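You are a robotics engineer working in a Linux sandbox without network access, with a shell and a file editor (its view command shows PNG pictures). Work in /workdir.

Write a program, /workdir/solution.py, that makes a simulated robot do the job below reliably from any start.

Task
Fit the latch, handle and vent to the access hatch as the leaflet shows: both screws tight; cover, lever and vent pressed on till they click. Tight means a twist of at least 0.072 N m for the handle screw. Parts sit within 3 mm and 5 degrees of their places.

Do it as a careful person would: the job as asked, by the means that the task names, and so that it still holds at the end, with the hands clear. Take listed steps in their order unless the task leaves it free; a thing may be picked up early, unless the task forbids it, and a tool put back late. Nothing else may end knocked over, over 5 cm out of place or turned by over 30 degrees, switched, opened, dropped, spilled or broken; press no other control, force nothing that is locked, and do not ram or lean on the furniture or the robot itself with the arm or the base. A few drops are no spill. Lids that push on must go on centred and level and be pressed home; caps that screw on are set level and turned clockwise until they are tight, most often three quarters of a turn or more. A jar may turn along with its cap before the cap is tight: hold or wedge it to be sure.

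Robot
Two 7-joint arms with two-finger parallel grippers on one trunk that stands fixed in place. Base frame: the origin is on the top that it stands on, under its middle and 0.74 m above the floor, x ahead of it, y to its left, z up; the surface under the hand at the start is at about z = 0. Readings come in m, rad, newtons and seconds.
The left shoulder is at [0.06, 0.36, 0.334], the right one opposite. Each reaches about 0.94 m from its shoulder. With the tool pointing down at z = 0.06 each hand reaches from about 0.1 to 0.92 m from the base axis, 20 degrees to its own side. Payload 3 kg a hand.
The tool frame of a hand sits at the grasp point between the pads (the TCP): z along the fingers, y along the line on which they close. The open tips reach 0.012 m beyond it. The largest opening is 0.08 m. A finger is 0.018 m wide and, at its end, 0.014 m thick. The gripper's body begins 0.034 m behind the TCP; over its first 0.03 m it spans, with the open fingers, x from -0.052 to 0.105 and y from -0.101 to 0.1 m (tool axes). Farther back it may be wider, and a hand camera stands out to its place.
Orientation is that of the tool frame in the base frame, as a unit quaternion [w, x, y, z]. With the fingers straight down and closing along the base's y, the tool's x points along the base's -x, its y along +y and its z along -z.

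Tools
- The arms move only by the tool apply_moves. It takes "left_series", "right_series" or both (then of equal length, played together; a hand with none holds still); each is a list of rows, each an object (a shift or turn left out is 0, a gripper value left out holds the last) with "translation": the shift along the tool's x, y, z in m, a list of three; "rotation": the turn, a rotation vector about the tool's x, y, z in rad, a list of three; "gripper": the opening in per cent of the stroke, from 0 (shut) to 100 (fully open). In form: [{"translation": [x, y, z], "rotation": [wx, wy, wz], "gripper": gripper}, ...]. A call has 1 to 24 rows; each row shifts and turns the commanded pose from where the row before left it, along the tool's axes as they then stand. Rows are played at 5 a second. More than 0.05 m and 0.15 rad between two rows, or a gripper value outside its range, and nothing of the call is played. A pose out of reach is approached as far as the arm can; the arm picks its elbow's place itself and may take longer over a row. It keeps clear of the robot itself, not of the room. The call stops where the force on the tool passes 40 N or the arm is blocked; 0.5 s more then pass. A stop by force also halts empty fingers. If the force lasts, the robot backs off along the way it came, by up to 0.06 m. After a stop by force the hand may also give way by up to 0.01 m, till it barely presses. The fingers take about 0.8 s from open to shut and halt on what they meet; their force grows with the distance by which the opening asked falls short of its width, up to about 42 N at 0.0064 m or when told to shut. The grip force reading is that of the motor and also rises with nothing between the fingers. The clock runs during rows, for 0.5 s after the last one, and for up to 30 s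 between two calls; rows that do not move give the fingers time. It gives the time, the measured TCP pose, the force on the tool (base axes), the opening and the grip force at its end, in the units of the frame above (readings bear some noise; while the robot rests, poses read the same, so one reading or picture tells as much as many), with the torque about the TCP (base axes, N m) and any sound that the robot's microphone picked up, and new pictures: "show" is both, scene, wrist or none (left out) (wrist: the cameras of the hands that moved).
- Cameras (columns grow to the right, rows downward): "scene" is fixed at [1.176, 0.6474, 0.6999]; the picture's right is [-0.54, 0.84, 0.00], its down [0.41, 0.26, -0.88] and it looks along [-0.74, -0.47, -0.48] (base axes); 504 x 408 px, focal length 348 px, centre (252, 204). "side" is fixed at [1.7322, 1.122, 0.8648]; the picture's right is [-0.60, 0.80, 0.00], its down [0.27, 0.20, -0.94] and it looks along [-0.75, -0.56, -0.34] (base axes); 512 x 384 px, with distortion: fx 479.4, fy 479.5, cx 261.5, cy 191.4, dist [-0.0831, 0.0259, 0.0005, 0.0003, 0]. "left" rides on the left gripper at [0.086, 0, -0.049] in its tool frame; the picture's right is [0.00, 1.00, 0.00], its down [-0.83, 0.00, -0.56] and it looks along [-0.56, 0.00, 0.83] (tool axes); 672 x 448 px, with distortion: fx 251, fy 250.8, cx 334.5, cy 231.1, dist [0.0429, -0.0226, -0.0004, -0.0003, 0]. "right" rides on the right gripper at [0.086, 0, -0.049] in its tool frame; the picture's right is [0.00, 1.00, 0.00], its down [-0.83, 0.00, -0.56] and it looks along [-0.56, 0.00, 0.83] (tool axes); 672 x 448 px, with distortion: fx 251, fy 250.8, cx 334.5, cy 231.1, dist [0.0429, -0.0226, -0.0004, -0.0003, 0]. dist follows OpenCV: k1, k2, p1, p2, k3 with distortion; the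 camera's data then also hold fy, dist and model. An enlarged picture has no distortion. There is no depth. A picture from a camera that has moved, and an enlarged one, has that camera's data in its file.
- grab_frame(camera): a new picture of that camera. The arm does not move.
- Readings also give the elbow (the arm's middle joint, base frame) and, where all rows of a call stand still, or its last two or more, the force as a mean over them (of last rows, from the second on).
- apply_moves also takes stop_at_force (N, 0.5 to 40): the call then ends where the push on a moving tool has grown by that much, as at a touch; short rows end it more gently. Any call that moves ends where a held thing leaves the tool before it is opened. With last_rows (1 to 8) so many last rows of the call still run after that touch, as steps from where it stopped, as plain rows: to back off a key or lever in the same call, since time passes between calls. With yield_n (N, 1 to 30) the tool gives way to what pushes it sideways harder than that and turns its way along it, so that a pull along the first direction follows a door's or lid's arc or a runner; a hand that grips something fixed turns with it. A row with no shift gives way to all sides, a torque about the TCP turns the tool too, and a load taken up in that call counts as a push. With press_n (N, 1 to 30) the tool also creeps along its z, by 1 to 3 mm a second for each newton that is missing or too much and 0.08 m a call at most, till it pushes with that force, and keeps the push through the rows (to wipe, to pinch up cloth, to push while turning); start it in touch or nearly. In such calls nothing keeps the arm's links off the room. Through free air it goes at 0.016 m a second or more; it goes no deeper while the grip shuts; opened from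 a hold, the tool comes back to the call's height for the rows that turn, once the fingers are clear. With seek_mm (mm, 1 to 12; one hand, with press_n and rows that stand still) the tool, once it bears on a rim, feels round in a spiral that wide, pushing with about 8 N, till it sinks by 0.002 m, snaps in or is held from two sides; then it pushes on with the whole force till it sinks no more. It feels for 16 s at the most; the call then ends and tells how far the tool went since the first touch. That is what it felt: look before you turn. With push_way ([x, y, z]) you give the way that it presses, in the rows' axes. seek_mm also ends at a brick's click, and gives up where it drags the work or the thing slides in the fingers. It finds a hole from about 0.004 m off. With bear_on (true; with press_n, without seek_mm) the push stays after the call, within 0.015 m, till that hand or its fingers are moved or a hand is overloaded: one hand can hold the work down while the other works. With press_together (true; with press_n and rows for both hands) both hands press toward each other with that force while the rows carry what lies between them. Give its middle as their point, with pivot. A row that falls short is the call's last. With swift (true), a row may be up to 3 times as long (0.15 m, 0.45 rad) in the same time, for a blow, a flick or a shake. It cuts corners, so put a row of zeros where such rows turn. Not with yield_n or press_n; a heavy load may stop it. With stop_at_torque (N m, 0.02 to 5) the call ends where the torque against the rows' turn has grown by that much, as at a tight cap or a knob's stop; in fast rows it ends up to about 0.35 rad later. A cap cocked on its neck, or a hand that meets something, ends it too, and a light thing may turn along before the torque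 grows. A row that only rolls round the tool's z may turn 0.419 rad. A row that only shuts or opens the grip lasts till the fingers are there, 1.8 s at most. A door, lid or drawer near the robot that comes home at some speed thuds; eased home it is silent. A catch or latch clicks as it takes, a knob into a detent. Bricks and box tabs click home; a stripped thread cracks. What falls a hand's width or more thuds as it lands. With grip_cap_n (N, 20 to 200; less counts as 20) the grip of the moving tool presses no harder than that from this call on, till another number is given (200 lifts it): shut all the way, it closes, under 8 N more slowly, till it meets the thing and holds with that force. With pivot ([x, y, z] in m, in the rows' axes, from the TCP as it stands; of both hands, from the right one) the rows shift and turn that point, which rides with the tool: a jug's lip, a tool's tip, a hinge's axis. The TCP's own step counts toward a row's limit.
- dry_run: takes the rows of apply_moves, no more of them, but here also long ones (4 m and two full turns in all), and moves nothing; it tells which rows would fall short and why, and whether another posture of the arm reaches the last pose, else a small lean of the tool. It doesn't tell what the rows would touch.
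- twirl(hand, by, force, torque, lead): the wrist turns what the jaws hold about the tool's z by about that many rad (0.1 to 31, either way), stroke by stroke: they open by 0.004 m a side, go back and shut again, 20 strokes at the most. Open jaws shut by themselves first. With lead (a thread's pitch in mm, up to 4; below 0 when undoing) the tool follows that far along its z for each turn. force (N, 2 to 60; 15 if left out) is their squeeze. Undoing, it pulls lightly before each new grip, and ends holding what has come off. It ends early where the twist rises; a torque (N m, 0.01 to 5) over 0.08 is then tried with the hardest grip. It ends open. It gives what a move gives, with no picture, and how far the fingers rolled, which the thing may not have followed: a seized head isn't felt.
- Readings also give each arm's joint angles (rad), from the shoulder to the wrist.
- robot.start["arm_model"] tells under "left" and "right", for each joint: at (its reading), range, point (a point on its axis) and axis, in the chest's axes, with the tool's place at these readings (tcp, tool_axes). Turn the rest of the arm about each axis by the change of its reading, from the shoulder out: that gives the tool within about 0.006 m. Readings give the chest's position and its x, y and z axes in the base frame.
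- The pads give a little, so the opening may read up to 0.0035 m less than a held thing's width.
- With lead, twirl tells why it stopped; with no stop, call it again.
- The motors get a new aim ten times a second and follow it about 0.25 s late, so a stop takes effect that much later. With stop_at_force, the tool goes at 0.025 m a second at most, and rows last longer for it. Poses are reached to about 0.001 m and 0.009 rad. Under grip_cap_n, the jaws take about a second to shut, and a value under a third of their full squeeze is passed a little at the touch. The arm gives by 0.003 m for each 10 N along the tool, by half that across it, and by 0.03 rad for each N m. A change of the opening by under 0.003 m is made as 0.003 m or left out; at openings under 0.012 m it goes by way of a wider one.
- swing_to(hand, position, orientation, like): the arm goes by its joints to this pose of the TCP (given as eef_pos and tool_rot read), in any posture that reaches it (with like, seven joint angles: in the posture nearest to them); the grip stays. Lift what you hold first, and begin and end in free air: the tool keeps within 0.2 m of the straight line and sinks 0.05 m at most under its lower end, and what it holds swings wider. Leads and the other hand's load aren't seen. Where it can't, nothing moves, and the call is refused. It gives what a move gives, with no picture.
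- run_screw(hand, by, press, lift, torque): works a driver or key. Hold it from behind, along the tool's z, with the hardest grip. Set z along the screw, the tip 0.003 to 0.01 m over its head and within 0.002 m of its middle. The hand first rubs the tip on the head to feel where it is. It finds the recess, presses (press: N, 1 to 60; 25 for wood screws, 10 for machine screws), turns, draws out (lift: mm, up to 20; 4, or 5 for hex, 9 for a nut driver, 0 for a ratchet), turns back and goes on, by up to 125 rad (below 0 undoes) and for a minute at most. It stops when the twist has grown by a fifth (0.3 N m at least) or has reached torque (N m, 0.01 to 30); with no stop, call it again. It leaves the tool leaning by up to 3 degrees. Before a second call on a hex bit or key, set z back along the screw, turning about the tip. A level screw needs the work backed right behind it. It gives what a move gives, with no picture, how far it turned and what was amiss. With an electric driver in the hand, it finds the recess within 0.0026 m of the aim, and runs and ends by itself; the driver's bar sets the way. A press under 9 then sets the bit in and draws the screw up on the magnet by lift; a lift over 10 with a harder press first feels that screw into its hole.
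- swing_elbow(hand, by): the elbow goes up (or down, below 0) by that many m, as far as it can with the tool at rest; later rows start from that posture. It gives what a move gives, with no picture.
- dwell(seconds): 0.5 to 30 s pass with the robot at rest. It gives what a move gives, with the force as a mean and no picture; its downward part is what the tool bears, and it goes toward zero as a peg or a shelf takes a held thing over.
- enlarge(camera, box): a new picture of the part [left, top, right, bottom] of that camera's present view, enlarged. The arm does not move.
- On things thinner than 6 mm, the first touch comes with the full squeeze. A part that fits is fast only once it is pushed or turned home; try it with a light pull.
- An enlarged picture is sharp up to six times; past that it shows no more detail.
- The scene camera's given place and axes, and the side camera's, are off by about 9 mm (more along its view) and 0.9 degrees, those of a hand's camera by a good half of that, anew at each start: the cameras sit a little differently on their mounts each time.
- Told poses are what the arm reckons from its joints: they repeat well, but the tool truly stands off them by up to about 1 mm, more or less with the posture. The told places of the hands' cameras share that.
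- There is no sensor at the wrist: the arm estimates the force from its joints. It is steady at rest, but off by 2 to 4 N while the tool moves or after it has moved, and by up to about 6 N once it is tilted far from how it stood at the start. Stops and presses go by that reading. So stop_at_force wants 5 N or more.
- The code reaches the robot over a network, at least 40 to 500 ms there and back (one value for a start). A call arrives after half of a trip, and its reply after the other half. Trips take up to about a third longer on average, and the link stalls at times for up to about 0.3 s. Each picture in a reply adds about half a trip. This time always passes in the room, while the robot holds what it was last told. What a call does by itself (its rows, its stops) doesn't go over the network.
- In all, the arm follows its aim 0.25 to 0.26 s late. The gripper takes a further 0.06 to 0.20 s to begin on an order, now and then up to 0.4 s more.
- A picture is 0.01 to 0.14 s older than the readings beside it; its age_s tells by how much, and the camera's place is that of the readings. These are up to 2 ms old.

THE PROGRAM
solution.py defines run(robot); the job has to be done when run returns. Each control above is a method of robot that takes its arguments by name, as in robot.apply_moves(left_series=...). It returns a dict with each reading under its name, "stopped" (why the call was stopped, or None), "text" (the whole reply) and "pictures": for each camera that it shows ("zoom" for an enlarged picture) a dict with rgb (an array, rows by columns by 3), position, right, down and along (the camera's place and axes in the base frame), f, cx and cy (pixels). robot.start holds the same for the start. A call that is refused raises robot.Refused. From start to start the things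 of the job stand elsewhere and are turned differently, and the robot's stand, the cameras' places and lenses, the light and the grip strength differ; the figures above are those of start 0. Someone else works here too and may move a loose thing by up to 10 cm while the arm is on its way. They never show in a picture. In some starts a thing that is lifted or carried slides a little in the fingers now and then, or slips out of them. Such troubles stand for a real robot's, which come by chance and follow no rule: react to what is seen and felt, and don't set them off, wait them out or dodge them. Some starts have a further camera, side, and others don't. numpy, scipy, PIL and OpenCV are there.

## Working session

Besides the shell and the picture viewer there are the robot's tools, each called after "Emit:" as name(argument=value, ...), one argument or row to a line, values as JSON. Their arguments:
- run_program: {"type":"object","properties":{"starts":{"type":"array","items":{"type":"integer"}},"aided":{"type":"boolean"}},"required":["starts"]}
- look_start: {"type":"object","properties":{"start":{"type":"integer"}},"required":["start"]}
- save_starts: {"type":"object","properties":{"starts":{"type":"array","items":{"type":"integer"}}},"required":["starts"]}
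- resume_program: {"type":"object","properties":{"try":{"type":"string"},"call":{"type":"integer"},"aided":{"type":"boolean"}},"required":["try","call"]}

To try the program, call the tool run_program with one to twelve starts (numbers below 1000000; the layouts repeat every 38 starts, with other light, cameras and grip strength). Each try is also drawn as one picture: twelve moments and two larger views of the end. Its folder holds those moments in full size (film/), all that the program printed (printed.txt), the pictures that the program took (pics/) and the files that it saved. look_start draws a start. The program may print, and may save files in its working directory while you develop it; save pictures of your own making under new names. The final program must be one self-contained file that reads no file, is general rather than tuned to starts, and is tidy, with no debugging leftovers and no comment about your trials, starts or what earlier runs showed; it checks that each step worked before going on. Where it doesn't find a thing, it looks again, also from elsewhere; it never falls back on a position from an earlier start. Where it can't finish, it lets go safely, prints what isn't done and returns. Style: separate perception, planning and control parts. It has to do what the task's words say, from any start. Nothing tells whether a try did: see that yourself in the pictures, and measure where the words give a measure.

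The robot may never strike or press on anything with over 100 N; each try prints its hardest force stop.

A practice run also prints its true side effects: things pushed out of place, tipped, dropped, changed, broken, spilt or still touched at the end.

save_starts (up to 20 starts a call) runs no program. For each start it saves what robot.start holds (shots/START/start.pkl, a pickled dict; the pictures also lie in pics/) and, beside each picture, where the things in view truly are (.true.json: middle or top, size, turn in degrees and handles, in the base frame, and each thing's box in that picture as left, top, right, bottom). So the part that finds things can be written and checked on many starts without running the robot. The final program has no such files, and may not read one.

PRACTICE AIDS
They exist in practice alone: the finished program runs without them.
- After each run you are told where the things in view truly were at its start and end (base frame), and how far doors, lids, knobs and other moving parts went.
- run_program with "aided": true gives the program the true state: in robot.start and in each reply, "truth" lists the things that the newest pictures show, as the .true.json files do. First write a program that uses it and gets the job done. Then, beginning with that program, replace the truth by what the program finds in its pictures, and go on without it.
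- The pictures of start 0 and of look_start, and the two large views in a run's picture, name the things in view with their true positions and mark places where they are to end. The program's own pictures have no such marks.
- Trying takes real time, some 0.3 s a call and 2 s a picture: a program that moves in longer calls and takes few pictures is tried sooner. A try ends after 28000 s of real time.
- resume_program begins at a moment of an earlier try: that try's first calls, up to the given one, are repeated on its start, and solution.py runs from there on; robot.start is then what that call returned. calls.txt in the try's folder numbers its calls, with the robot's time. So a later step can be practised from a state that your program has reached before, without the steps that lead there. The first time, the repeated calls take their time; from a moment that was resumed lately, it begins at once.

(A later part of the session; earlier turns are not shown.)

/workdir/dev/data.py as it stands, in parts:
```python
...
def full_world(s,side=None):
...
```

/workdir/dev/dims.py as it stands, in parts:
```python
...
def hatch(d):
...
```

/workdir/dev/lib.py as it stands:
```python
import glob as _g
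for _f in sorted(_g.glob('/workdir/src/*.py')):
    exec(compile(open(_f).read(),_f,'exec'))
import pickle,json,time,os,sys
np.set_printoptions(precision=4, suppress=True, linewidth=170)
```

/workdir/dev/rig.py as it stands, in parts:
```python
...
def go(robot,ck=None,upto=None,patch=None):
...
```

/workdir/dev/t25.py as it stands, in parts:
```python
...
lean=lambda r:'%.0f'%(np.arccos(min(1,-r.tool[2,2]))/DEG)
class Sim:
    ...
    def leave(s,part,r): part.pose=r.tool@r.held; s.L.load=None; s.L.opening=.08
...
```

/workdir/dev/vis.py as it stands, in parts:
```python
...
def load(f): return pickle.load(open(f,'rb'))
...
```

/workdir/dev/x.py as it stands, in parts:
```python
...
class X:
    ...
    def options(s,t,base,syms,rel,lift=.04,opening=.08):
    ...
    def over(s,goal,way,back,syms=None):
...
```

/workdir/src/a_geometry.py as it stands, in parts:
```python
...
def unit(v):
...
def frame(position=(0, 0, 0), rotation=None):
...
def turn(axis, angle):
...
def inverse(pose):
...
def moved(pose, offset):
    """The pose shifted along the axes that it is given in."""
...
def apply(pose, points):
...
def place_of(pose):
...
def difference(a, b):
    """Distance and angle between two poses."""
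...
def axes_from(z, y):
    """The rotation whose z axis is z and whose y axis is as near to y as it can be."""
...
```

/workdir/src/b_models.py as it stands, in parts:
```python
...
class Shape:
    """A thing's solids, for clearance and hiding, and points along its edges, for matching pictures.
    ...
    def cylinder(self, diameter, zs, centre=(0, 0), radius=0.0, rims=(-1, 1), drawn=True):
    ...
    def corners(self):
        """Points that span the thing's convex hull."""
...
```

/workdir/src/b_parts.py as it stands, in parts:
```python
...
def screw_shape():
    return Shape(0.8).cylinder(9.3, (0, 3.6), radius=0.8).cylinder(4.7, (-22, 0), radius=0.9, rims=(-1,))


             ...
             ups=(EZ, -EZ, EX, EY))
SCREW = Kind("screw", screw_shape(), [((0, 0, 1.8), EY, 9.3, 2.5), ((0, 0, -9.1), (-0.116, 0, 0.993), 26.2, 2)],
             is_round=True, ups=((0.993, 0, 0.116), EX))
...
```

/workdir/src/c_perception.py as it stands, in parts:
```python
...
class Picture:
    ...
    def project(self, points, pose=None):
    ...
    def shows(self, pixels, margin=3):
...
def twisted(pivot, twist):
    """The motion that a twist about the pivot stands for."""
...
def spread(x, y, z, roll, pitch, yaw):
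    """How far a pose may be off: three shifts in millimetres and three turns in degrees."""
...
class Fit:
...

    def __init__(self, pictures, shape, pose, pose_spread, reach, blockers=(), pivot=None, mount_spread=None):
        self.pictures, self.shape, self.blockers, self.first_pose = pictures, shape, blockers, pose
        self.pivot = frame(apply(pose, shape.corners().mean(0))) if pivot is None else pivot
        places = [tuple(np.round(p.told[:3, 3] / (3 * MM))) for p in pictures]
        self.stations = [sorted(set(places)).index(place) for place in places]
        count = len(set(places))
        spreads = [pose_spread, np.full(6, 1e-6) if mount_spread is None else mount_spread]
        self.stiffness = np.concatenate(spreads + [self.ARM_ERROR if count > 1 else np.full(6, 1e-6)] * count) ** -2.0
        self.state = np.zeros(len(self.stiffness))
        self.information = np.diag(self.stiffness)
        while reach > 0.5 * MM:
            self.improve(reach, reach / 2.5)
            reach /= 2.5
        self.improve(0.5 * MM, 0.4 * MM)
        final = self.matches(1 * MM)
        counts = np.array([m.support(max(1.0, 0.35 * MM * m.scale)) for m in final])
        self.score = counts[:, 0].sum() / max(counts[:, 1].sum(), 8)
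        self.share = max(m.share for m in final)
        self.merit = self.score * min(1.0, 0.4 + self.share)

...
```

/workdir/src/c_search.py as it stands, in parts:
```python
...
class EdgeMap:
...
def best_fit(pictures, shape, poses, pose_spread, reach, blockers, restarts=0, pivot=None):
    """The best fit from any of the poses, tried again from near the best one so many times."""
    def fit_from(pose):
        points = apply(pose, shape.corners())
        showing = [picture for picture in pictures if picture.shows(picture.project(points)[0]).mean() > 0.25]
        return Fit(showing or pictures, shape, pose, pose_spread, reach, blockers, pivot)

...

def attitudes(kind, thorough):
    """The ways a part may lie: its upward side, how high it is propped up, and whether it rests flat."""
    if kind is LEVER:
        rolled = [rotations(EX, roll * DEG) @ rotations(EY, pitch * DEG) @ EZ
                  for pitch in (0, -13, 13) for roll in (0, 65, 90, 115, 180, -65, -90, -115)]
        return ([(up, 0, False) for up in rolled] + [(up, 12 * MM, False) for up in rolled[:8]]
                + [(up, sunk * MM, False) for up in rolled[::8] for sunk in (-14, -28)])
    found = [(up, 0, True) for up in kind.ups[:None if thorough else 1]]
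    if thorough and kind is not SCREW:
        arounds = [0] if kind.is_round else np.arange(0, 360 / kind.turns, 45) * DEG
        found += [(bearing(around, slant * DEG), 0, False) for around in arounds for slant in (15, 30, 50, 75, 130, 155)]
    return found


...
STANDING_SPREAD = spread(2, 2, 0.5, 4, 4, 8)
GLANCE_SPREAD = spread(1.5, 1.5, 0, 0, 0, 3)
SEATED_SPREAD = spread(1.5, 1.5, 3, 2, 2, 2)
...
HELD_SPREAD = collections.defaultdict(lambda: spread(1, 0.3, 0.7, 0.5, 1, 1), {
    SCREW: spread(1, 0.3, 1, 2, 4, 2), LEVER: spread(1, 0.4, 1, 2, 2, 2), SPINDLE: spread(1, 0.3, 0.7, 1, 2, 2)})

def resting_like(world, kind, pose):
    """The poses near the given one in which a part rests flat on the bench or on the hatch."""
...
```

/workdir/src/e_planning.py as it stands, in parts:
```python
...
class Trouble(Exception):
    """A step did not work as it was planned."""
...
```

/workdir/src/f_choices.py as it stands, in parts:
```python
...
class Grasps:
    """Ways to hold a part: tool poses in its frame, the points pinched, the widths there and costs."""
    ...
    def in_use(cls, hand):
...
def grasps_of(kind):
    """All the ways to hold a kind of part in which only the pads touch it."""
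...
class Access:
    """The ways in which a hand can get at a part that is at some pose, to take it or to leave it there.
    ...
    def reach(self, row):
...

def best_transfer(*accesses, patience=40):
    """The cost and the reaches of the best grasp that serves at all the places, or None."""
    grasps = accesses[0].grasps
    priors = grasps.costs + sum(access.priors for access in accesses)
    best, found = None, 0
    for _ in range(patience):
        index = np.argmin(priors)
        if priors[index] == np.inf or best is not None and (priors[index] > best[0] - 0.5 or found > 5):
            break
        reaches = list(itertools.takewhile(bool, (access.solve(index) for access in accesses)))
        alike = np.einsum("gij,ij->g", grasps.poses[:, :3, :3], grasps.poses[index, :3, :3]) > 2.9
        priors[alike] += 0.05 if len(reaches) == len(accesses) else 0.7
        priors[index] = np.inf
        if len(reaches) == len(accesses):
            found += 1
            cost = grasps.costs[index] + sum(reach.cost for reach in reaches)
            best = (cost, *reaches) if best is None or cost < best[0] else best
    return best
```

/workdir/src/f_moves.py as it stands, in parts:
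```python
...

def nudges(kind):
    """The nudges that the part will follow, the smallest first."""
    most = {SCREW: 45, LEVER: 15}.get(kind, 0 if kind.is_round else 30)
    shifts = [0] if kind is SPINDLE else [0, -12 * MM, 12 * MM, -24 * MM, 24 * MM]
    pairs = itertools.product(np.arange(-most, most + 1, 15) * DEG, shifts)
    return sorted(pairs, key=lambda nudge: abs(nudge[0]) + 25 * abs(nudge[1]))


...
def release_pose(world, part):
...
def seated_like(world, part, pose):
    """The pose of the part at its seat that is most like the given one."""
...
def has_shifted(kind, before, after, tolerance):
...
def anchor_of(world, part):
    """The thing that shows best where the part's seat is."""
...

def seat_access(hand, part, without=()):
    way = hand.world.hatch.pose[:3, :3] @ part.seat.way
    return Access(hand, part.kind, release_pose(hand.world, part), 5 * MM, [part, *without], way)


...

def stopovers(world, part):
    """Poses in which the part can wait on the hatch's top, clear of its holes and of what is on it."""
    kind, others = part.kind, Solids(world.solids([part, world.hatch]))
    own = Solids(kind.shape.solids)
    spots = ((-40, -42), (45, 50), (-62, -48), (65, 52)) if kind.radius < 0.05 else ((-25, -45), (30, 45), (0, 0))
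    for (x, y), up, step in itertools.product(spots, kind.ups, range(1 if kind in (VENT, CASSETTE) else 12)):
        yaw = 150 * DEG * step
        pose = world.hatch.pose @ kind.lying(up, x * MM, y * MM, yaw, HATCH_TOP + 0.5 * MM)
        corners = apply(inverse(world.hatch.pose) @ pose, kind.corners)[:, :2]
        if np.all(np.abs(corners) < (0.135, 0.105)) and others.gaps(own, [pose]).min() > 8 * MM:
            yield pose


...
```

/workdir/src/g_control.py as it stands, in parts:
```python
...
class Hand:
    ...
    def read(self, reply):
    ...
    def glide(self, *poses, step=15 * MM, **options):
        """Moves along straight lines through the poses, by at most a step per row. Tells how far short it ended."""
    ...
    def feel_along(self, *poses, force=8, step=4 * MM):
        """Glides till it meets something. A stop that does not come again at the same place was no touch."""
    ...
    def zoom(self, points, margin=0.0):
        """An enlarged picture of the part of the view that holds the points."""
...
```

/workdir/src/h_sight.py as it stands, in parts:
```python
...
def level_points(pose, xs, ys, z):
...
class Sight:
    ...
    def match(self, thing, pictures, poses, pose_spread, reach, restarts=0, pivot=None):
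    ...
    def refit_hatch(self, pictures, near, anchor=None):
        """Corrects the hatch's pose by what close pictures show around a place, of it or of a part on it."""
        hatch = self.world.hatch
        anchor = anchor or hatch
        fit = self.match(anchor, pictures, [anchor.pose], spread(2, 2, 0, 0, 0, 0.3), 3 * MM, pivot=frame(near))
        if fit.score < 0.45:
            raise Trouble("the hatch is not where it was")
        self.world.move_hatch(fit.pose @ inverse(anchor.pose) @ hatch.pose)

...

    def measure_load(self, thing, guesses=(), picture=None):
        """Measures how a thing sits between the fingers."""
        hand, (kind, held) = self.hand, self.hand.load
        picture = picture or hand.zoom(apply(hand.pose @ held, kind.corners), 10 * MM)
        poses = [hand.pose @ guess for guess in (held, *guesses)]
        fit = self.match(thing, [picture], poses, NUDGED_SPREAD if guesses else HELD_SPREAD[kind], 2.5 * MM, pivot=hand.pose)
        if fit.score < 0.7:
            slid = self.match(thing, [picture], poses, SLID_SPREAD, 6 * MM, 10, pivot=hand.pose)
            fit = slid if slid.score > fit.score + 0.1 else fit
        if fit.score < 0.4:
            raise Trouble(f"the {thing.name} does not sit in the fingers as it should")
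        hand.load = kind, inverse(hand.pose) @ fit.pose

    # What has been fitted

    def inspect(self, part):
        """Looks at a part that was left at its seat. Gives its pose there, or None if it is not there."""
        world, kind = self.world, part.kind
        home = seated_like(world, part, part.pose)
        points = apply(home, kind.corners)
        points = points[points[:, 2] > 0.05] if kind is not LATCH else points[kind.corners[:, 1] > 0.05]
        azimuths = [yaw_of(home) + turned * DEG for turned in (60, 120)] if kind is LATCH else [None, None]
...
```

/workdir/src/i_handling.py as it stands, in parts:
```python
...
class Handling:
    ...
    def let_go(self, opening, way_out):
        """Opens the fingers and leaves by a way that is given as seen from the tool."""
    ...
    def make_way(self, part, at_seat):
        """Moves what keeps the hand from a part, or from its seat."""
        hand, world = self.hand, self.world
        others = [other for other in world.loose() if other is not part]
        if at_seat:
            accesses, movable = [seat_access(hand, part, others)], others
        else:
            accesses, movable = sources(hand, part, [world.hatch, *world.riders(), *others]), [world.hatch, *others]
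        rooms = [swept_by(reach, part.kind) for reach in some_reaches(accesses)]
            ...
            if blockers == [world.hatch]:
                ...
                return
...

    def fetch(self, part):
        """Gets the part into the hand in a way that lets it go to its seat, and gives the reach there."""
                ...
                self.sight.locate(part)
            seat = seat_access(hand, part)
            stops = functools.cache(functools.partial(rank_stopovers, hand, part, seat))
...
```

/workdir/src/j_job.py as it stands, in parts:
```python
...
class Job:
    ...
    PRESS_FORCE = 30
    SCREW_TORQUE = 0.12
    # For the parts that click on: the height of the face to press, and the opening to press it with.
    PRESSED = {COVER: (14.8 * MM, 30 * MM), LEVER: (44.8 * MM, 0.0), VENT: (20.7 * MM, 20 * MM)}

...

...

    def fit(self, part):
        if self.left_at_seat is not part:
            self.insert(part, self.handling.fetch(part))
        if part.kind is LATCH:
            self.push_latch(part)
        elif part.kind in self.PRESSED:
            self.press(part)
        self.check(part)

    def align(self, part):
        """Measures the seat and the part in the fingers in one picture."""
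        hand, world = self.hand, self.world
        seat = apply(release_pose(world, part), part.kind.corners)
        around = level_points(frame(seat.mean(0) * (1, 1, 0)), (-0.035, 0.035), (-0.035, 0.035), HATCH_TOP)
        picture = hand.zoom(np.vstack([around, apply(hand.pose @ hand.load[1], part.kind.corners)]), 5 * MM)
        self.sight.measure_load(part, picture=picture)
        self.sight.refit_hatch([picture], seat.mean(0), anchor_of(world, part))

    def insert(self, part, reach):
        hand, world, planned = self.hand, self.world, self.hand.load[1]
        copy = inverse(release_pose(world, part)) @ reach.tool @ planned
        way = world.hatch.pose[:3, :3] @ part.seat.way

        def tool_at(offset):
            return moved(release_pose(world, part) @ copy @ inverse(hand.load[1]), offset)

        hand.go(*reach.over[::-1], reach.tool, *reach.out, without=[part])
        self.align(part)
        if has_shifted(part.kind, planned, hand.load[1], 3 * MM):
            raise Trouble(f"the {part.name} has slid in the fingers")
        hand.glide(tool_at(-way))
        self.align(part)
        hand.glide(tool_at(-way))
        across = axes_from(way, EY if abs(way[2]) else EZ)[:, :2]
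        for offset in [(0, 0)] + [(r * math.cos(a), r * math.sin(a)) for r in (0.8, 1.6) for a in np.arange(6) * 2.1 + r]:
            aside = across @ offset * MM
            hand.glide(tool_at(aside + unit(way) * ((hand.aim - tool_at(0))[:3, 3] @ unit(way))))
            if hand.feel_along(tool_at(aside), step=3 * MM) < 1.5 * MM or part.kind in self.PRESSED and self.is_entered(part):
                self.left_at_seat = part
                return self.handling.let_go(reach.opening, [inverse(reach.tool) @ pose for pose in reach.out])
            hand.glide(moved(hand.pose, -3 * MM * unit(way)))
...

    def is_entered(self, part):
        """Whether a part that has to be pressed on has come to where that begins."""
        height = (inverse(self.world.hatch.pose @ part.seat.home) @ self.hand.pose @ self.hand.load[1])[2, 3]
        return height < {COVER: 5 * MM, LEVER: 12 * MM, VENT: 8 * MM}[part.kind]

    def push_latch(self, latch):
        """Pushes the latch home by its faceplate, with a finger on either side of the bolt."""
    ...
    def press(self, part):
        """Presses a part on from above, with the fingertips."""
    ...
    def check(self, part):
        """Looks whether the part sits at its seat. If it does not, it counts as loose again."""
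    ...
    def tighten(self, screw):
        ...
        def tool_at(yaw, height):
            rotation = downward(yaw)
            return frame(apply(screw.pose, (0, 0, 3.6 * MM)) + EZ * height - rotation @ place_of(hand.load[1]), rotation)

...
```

View /workdir/pics/m.png

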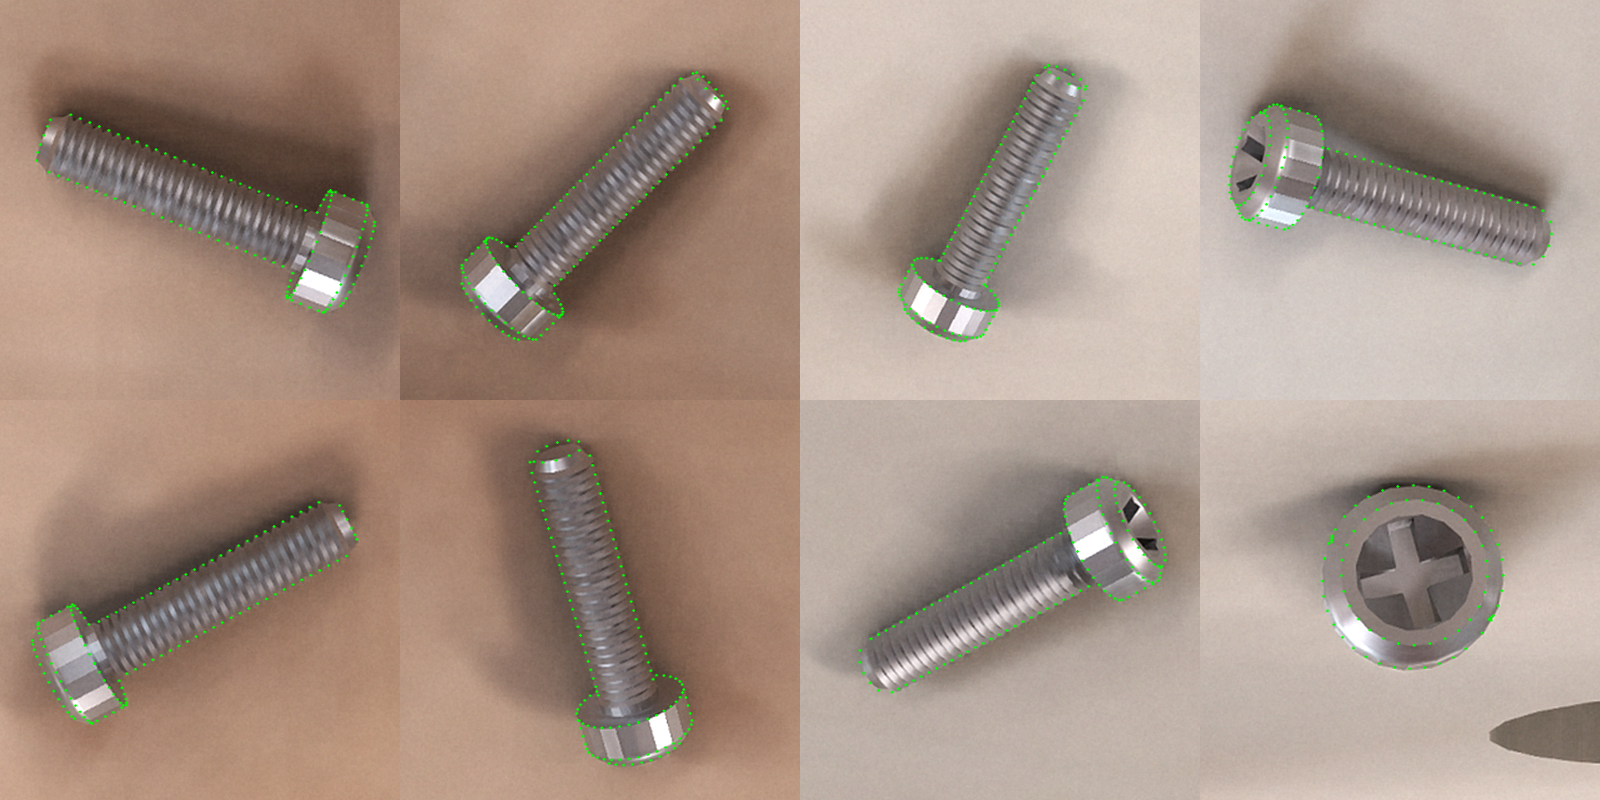

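```bash
cd /workdir; cat > dev/ed.py <<'E'
def sub(f,old,new,count=1):
    p='/workdir/src/'+f+'.py' if '/' not in f else f; s=open(p).read(); assert s.count(old)>=1,(f,old); assert count!=1 or s.count(old)==1,('many',f,old); open(p,'w').write(s.replace(old,new))
def between(f,a,b,new):
    p='/workdir/src/'+f+'.py' if '/' not in f else f; s=open(p).read(); i=s.index(a); j=len(s) if b is None else s.index(b,i+1); open(p,'w').write(s[:i]+new+s[j:])
E
cd dev; python3 - <<'E'
from ed import *
sub('b_parts','''    return Shape(0.8).cylinder(9.3, (0, 3.6), radius=0.8).cylinder(4.7, (-22, 0), radius=0.9, rims=(-1,))''',
'''    shape = Shape(0.8).cylinder(9, (0, 3)).cylinder(7.2, (3, 4), rims=(1,))
    return shape.cylinder(4.7, (-22.1, 0), radius=0.9, rims=(-1,))''')
sub('b_parts','[((0, 0, 1.8), EY, 9.3, 2.5), ((0, 0, -9.1), (-0.116, 0, 0.993), 26.2, 2)]','[((0, 0, 1.7), EY, 9, 2.5), ((0, 0, -9.1), (-0.116, 0, 0.993), 26.6, 2)]')
sub('c_perception','''    def __init__(self, pictures, shape, pose, pose_spread, reach, blockers=(), pivot=None, mount_spread=None):''','''    def __init__(self, pictures, shape, pose, pose_spread, reach, blockers=(), pivot=None, mount_spread=None, start=0):''')
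sub('c_perception','''        self.state = np.zeros(len(self.stiffness))
''','''        self.state = np.zeros(len(self.stiffness))
        self.state[:6] = start
''')
between('c_search','    def fit_from(pose):','def attitudes','''    def fit_from(pose, start=0):
        points = apply(pose, shape.corners())
        showing = [picture for picture in pictures if picture.shows(picture.project(points)[0]).mean() > 0.25]
        return Fit(showing or pictures, shape, pose, pose_spread, reach, blockers, pivot, start=start)

    best, random = max(map(fit_from, poses), key=lambda fit: fit.merit), np.random.default_rng(1)
    for attempt in range(restarts):
        start = best.state[:6] + random.normal(0, 0.6 * pose_spread) * (attempt > 0)
        best = max(best, fit_from(best.first_pose, start), key=lambda fit: fit.merit)
    return best


''')
sub('c_search','GLANCE_SPREAD = spread(1.5, 1.5, 0, 0, 0, 3)','GLANCE_SPREAD = spread(1, 1, 0.7, 0, 0, 3)')
sub('c_search','''    SCREW: spread(1, 0.3, 1, 2, 4, 2), LEVER''','''    SCREW: spread(1.5, 0.4, 0.2, 4, 10, 4), LEVER''')
between('h_sight','    def measure_load(','    # What has been fitted','''    def measure_load(self, thing, guesses=(), picture=None):
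        """Measures how a thing sits between the fingers."""
        hand, (kind, held) = self.hand, self.hand.load
        picture = picture or hand.zoom(apply(hand.pose @ held, kind.corners), 10 * MM)
        poses, pivot = [hand.pose @ guess for guess in (held, *guesses)], hand.pose
        usual, wide = NUDGED_SPREAD if guesses else HELD_SPREAD[kind], SLID_SPREAD
        if kind is SCREW:
            head = apply(poses[0], SCREW.pinches[0][0])
            pivot = frame(head, axes_from(head - place_of(picture.pose), hand.pose[:3, 1]))
            poses += [twisted(pivot, [0, 0, 0, 0, pitch * DEG, 0]) @ poses[0] for pitch in (-16, -8, 8, 16)]
            wide = 3 * HELD_SPREAD[kind]
        fit = self.match(thing, [picture], poses, usual, 2.5 * MM, pivot=pivot)
        if fit.score < 0.7:
            slid = self.match(thing, [picture], poses, wide, 6 * MM, 10, pivot=pivot)
            fit = slid if slid.score > fit.score + 0.1 else fit
        if fit.score < 0.4:
            raise Trouble(f"the {thing.name} does not sit in the fingers as it should")
        hand.load = kind, inverse(hand.pose) @ fit.pose

''')
sub('h_sight','''        if fit.score < 0.45:
            raise Trouble("the hatch is not where it was")''','''        if fit.score < self.SURE:
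            raise Trouble(f"the {anchor.name} is not where it was")''')
sub('f_choices','''def best_transfer(''','''class Choice:
    """Accesses to several places as one. Each comes with the cost of choosing it."""

    def __init__(self, options):
        self.options, self.grasps = options, options[0][1].grasps
        self.priors = np.min([cost + access.priors for cost, access in options], 0)
        self.usable = self.priors < np.inf

    def solve(self, index):
        reaches = [reach._replace(cost=reach.cost + cost) for cost, access in self.options
                   if access.usable[index] and (reach := access.solve(index))]
        return min(reaches, key=lambda reach: reach.cost, default=None)


def best_transfer(''')
between('f_moves','def seat_access(','def stopovers(','''def shows_enough(hand, kind, grasps):
    """With which grasps the hand's camera can tell where a part is. A screw must point past its own head."""
    if kind is not SCREW:
        return True
    cosines = unit(grasps.poses[:, :3] @ hand.told_mount[:, 3])[:, 2]
    return (cosines < math.cos(13 * DEG)) & (cosines > math.cos(65 * DEG)) & (grasps.widths < 15 * MM)


def seat_accesses(hand, part, without=(), grasps=None, raised=0.0):
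    """The accesses to a part's seat, with their costs. The lever can also wait there, turned the wrong way."""
    grasps, world = grasps or grasps_of(part.kind), hand.world
    pose, way = moved(release_pose(world, part), EZ * raised), world.hatch.pose[:3, :3] @ part.seat.way
    return [(5 * bool(yaw), Access(hand, part.kind, pose @ turn(EZ, yaw * DEG), 5 * MM, [part, *without], way, grasps,
                                   shows_enough(hand, part.kind, grasps)))
            for yaw in ((0, 90, 180, 270) if part.kind is LEVER else (0,))]


def plan_delivery(hand, part):
    """The reach by which the part that the hand holds gets to its seat."""
    for raised in RAISES:
        transfer = best_transfer(Choice(seat_accesses(hand, part, (), Grasps.in_use(hand), raised)))
        if transfer:
            return transfer[1]
    return None


def plan_leaving(hand, part, pose, way=-0.03 * EZ):
    """The cost and the reach by which the part that the hand holds gets to a pose."""
    for raised in RAISES:
        transfer = best_transfer(Access(hand, part.kind, moved(pose, EZ * raised), 5 * MM, [part], way, Grasps.in_use(hand)))
        if transfer:
            return transfer[0] + 400 * raised, transfer[1]
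    return None


''')
sub('f_moves','''def nudges(kind):''','''# How far above its place a part may be let go where the fingertips would touch first.
RAISES = (0, 1 * MM, 2.5 * MM)


def nudges(kind):''')
sub('i_handling','accesses, movable = [seat_access(hand, part, others)], others','accesses, movable = [seat_accesses(hand, part, others)[0][1]], others')
sub('i_handling','seat = seat_access(hand, part)','seat = Choice(seat_accesses(hand, part))')
between('j_job','    def fit(self, part):','    def is_entered','''    def fit(self, part):
        if self.left_at_seat is not part or part.pose is None:
            self.left_at_seat = None
            for _ in range(2):
                self.insert(part, self.handling.fetch(part))
                if difference(part.pose, seated_like(self.world, part, part.pose))[1] < 45 * DEG:
                    break
            else:
                raise Trouble(f"the {part.name} can't be turned the right way")
            self.left_at_seat = part
        if part.kind is LATCH:
            self.push_latch(part)
        elif part.kind in self.PRESSED:
            self.press(part)
        self.check(part)

    def align(self, part):
        """Measures the seat and the part in the fingers in one picture."""
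        hand, world = self.hand, self.world
        seat = apply(release_pose(world, part), part.kind.corners)
        around = level_points(frame(seat.mean(0) * (1, 1, 0)), (-0.035, 0.035), (-0.035, 0.035), HATCH_TOP)
        picture = hand.zoom(np.vstack([around, apply(hand.pose @ hand.load[1], part.kind.corners)]), 5 * MM)
        self.sight.measure_load(part, picture=picture)
        self.sight.refit_hatch([picture], seat.mean(0), anchor_of(world, part))

    def insert(self, part, reach):
        """Brings the held part into its seat and lets go. After a miss it looks again and aims a little aside."""
        hand, world, planned = self.hand, self.world, self.hand.load[1]
        goal = inverse(world.hatch.pose) @ reach.tool @ planned
        way = world.hatch.pose[:3, :3] @ part.seat.way
        across = axes_from(way, EY if abs(way[2]) else EZ)[:, :2] * MM

        def tool_at(offset):
            if has_shifted(part.kind, planned, hand.load[1], 4 * MM):
                raise Trouble(f"the {part.name} has slid in the fingers")
            return moved(world.hatch.pose @ goal @ inverse(hand.load[1]), offset)

        hand.go(*reach.over[::-1], reach.tool, *reach.out, without=[part])
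        self.align(part)
        hand.glide(tool_at(-way))
        for aside in self.AIMS @ across.T:
            self.align(part)
            hand.glide(tool_at(aside - way))
            start, held = hand.aim, hand.load[1]
            is_in = hand.feel_along(tool_at(aside), step=3 * MM) < 1.5 * MM or self.is_entered(part)
            if is_in and part.kind is SCREW:
                self.sight.measure_load(part)
                is_in = not has_shifted(SCREW, held, hand.load[1], 3 * MM)
            if is_in:
                return self.handling.let_go(reach.opening, [inverse(reach.tool) @ pose for pose in reach.out])
            hand.glide(start, step=8 * MM)
        raise Trouble(f"the {part.name} does not go into its seat")

''')
sub('j_job','''        return height < {COVER: 5 * MM, LEVER: 12 * MM, VENT: 8 * MM}[part.kind]''','''        return height < {COVER: 5 * MM, LEVER: 12 * MM, VENT: 8 * MM}.get(part.kind, -np.inf)''')
sub('j_job','''    SCREW_TORQUE = 0.12
''','''    SCREW_TORQUE = 0.12
    AIMS = np.array([(0, 0), (0, 0), (0.9, 0), (-0.9, 0), (0, 0.9), (0, -0.9), (1.3, 1.3), (-1.3, -1.3), (1.3, -1.3), (-1.3, 1.3)])
''')
sub('j_job','(0, 0, 3.6 * MM)','(0, 0, 4 * MM)')
E
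cat t25.py; cat > exp.py <<'E'
from rig import *
def run(robot): go(robot)
E
```

```text
from data import *
# kinematic rehearsal of the whole job
def bx(w,p): return (apply(inverse(w.bench),p)*1000).round()[:2].astype(int).tolist()
lean=lambda r:'%.0f'%(np.arccos(min(1,-r.tool[2,2]))/DEG)
class Sim:
    def __init__(s,n): s.w,s.L,s.T=full_world(n); s.log=[]
    def take(s,part,r):
        s.L.load=(part.kind,r.held); s.L.opening=part.kind and grasps_of(part.kind).widths[r.grasp]-.001; part.pose=None
    def leave(s,part,r): part.pose=r.tool@r.held; s.L.load=None; s.L.opening=.08
    def park(s,part,keep_out,depth):
        places=list(parking_places(s.w,part,keep_out)); r=plan_fetch(s.L,part,lambda:places)
        if not r: s.log.append(f'[no park {part.name} {len(places)}]'); return False
        s.take(part,r); r=plan_putting(s.L,part,places)[0]; s.leave(part,r); s.log.append(f'park {part.name} {bx(s.w,part.middle)}'); return True
    def move_hatch(s,wishes):
        for path,way,keep in itertools.islice(plan_hatch_move(s.L,wishes),6):
            if all(s.park(p,keep,1) for p in way):
                d=inverse(s.w.bench)@path[-1]; d0=inverse(s.w.bench)@path[0]; s.log.append(f'HATCH {((d-d0)[:2,3]*1000).round()} {wrap(yaw_of(d)-yaw_of(d0))/DEG:.0f}'); s.w.move_hatch(path[-1]); return True
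        s.log.append('[no hatch move]'); return False
    def make_way(s,part,seat):
        w=s.w; s.log.append('way:'+part.name); loose=[p for p in w.loose() if p is not part]
        if not best_transfer(seat): accesses,things=[seat_access(s.L,part,without=loose)],loose
        else: accesses,things=sources(s.L,part,[w.hatch,*w.riders(),*loose]),[w.hatch,*loose]
        sw=[swept_by(r,part.kind) for r in some_reaches(accesses)]; bl=[blockers_of(x,things) for x in sw]
        for x,b in sorted(zip(sw,bl),key=lambda o:len(o[1])+2*(w.hatch in o[1]))[:3]:
            if w.hatch in b and len(b)==1: return s.move_hatch([x for x,b in zip(sw,bl) if b==[w.hatch]])
            if b and all(s.park(p,x,1) for p in b if p is not w.hatch): return True
        s.log.append(f'[no way {len(sw)}]'); return False
    def run(s):
        w,L=s.w,s.L
        for part in w.parts:
            for attempt in range(7):
                if not leaves_seats_free(w,w.hatch.pose[None]).all() and not s.move_hatch([]): return False
                seat=seat_access(L,part); places=functools.cache(lambda:rank_stopovers(L,part,seat)); r=best_transfer(seat) and plan_fetch(L,part,places,seat)
                if not r:
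                    if not s.make_way(part,seat): s.log.append('FAIL '+part.name); return False
                    continue
                s.take(part,r); r2=best_transfer(seat_access(L,part,Grasps.in_use(L)))
                if r2:
                    s.leave(part,r2[1]); part.pose=w.hatch.pose@part.seat.home; part.fitted=True
                    if part.kind in(SCREW,LEVER) or int(lean(r))>20: s.log.append(f'{part.name[:3]}:{lean(r)}/{lean(r2[1])}')
                    if part.kind is SCREW: part.pose=release_pose(w,part)
                    if part.name=='second screw':
                        for p in w.parts[4:6]: p.pose=w.hatch.pose@p.seat.home
                    break
                r2=plan_putting(L,part,places())
                if not r2: s.log.append('FAIL stop '+part.name); return False
                s.leave(part,r2[0]); s.log.append(f'({part.name[:3]}:{lean(r)}/{lean(r2[0])})')
            else: s.log.append('FAIL loop '+part.name); return False
for n in [int(a) for a in sys.argv[1:]]:
    t0=time.time(); S=Sim(n); S.run(); print(n,*S.log,'%.0fs'%(time.time()-t0),flush=True)
```

```bash
cd /workdir/dev; python3 - <<'E'
from ed import *
f='/workdir/dev/t25.py'
sub(f,"[seat_access(s.L,part,without=loose)]","[seat_accesses(s.L,part,loose)[0][1]]")
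sub(f,"seat=seat_access(L,part);","seat=Choice(seat_accesses(L,part));")
sub(f,"r2=best_transfer(seat_access(L,part,Grasps.in_use(L)))\n","r2=plan_delivery(L,part); r2=r2 and (0,r2)\n                if r2 and difference(r2[1].tool@r2[1].held,seated_like(w,part,r2[1].tool@r2[1].held))[1]>.7:\n                    s.leave(part,r2[1]); s.log.append(f'<{lean(r)}/{lean(r2[1])}>'); continue\n")
sub(f,"s.w,s.L,s.T=full_world(n); s.log=[]","s.w,s.L,s.T=full_world(n); s.log=[]; s.w.is_surveyed=True\n    def fix(s):\n        for p in s.w.parts[4:6]: p.pose=resting_like(s.w,SCREW,p.pose)[0]")
sub(f,"S=Sim(n); S.run()","S=Sim(n); S.fix(); S.run()")
E
export OMP_NUM_THREADS=1; timeout 500 python3 t25.py 1 12 | cut -c1-250
```

```text
1 (lat:8/8) (fir:1/1) fir:46/37 (sec:0/0) sec:46/37 (lev:1/0) <45/45> lev:0/0 43s
12 (fir:7/7) fir:46/37 (sec:7/7) sec:46/37 lev:22/23 29s
```

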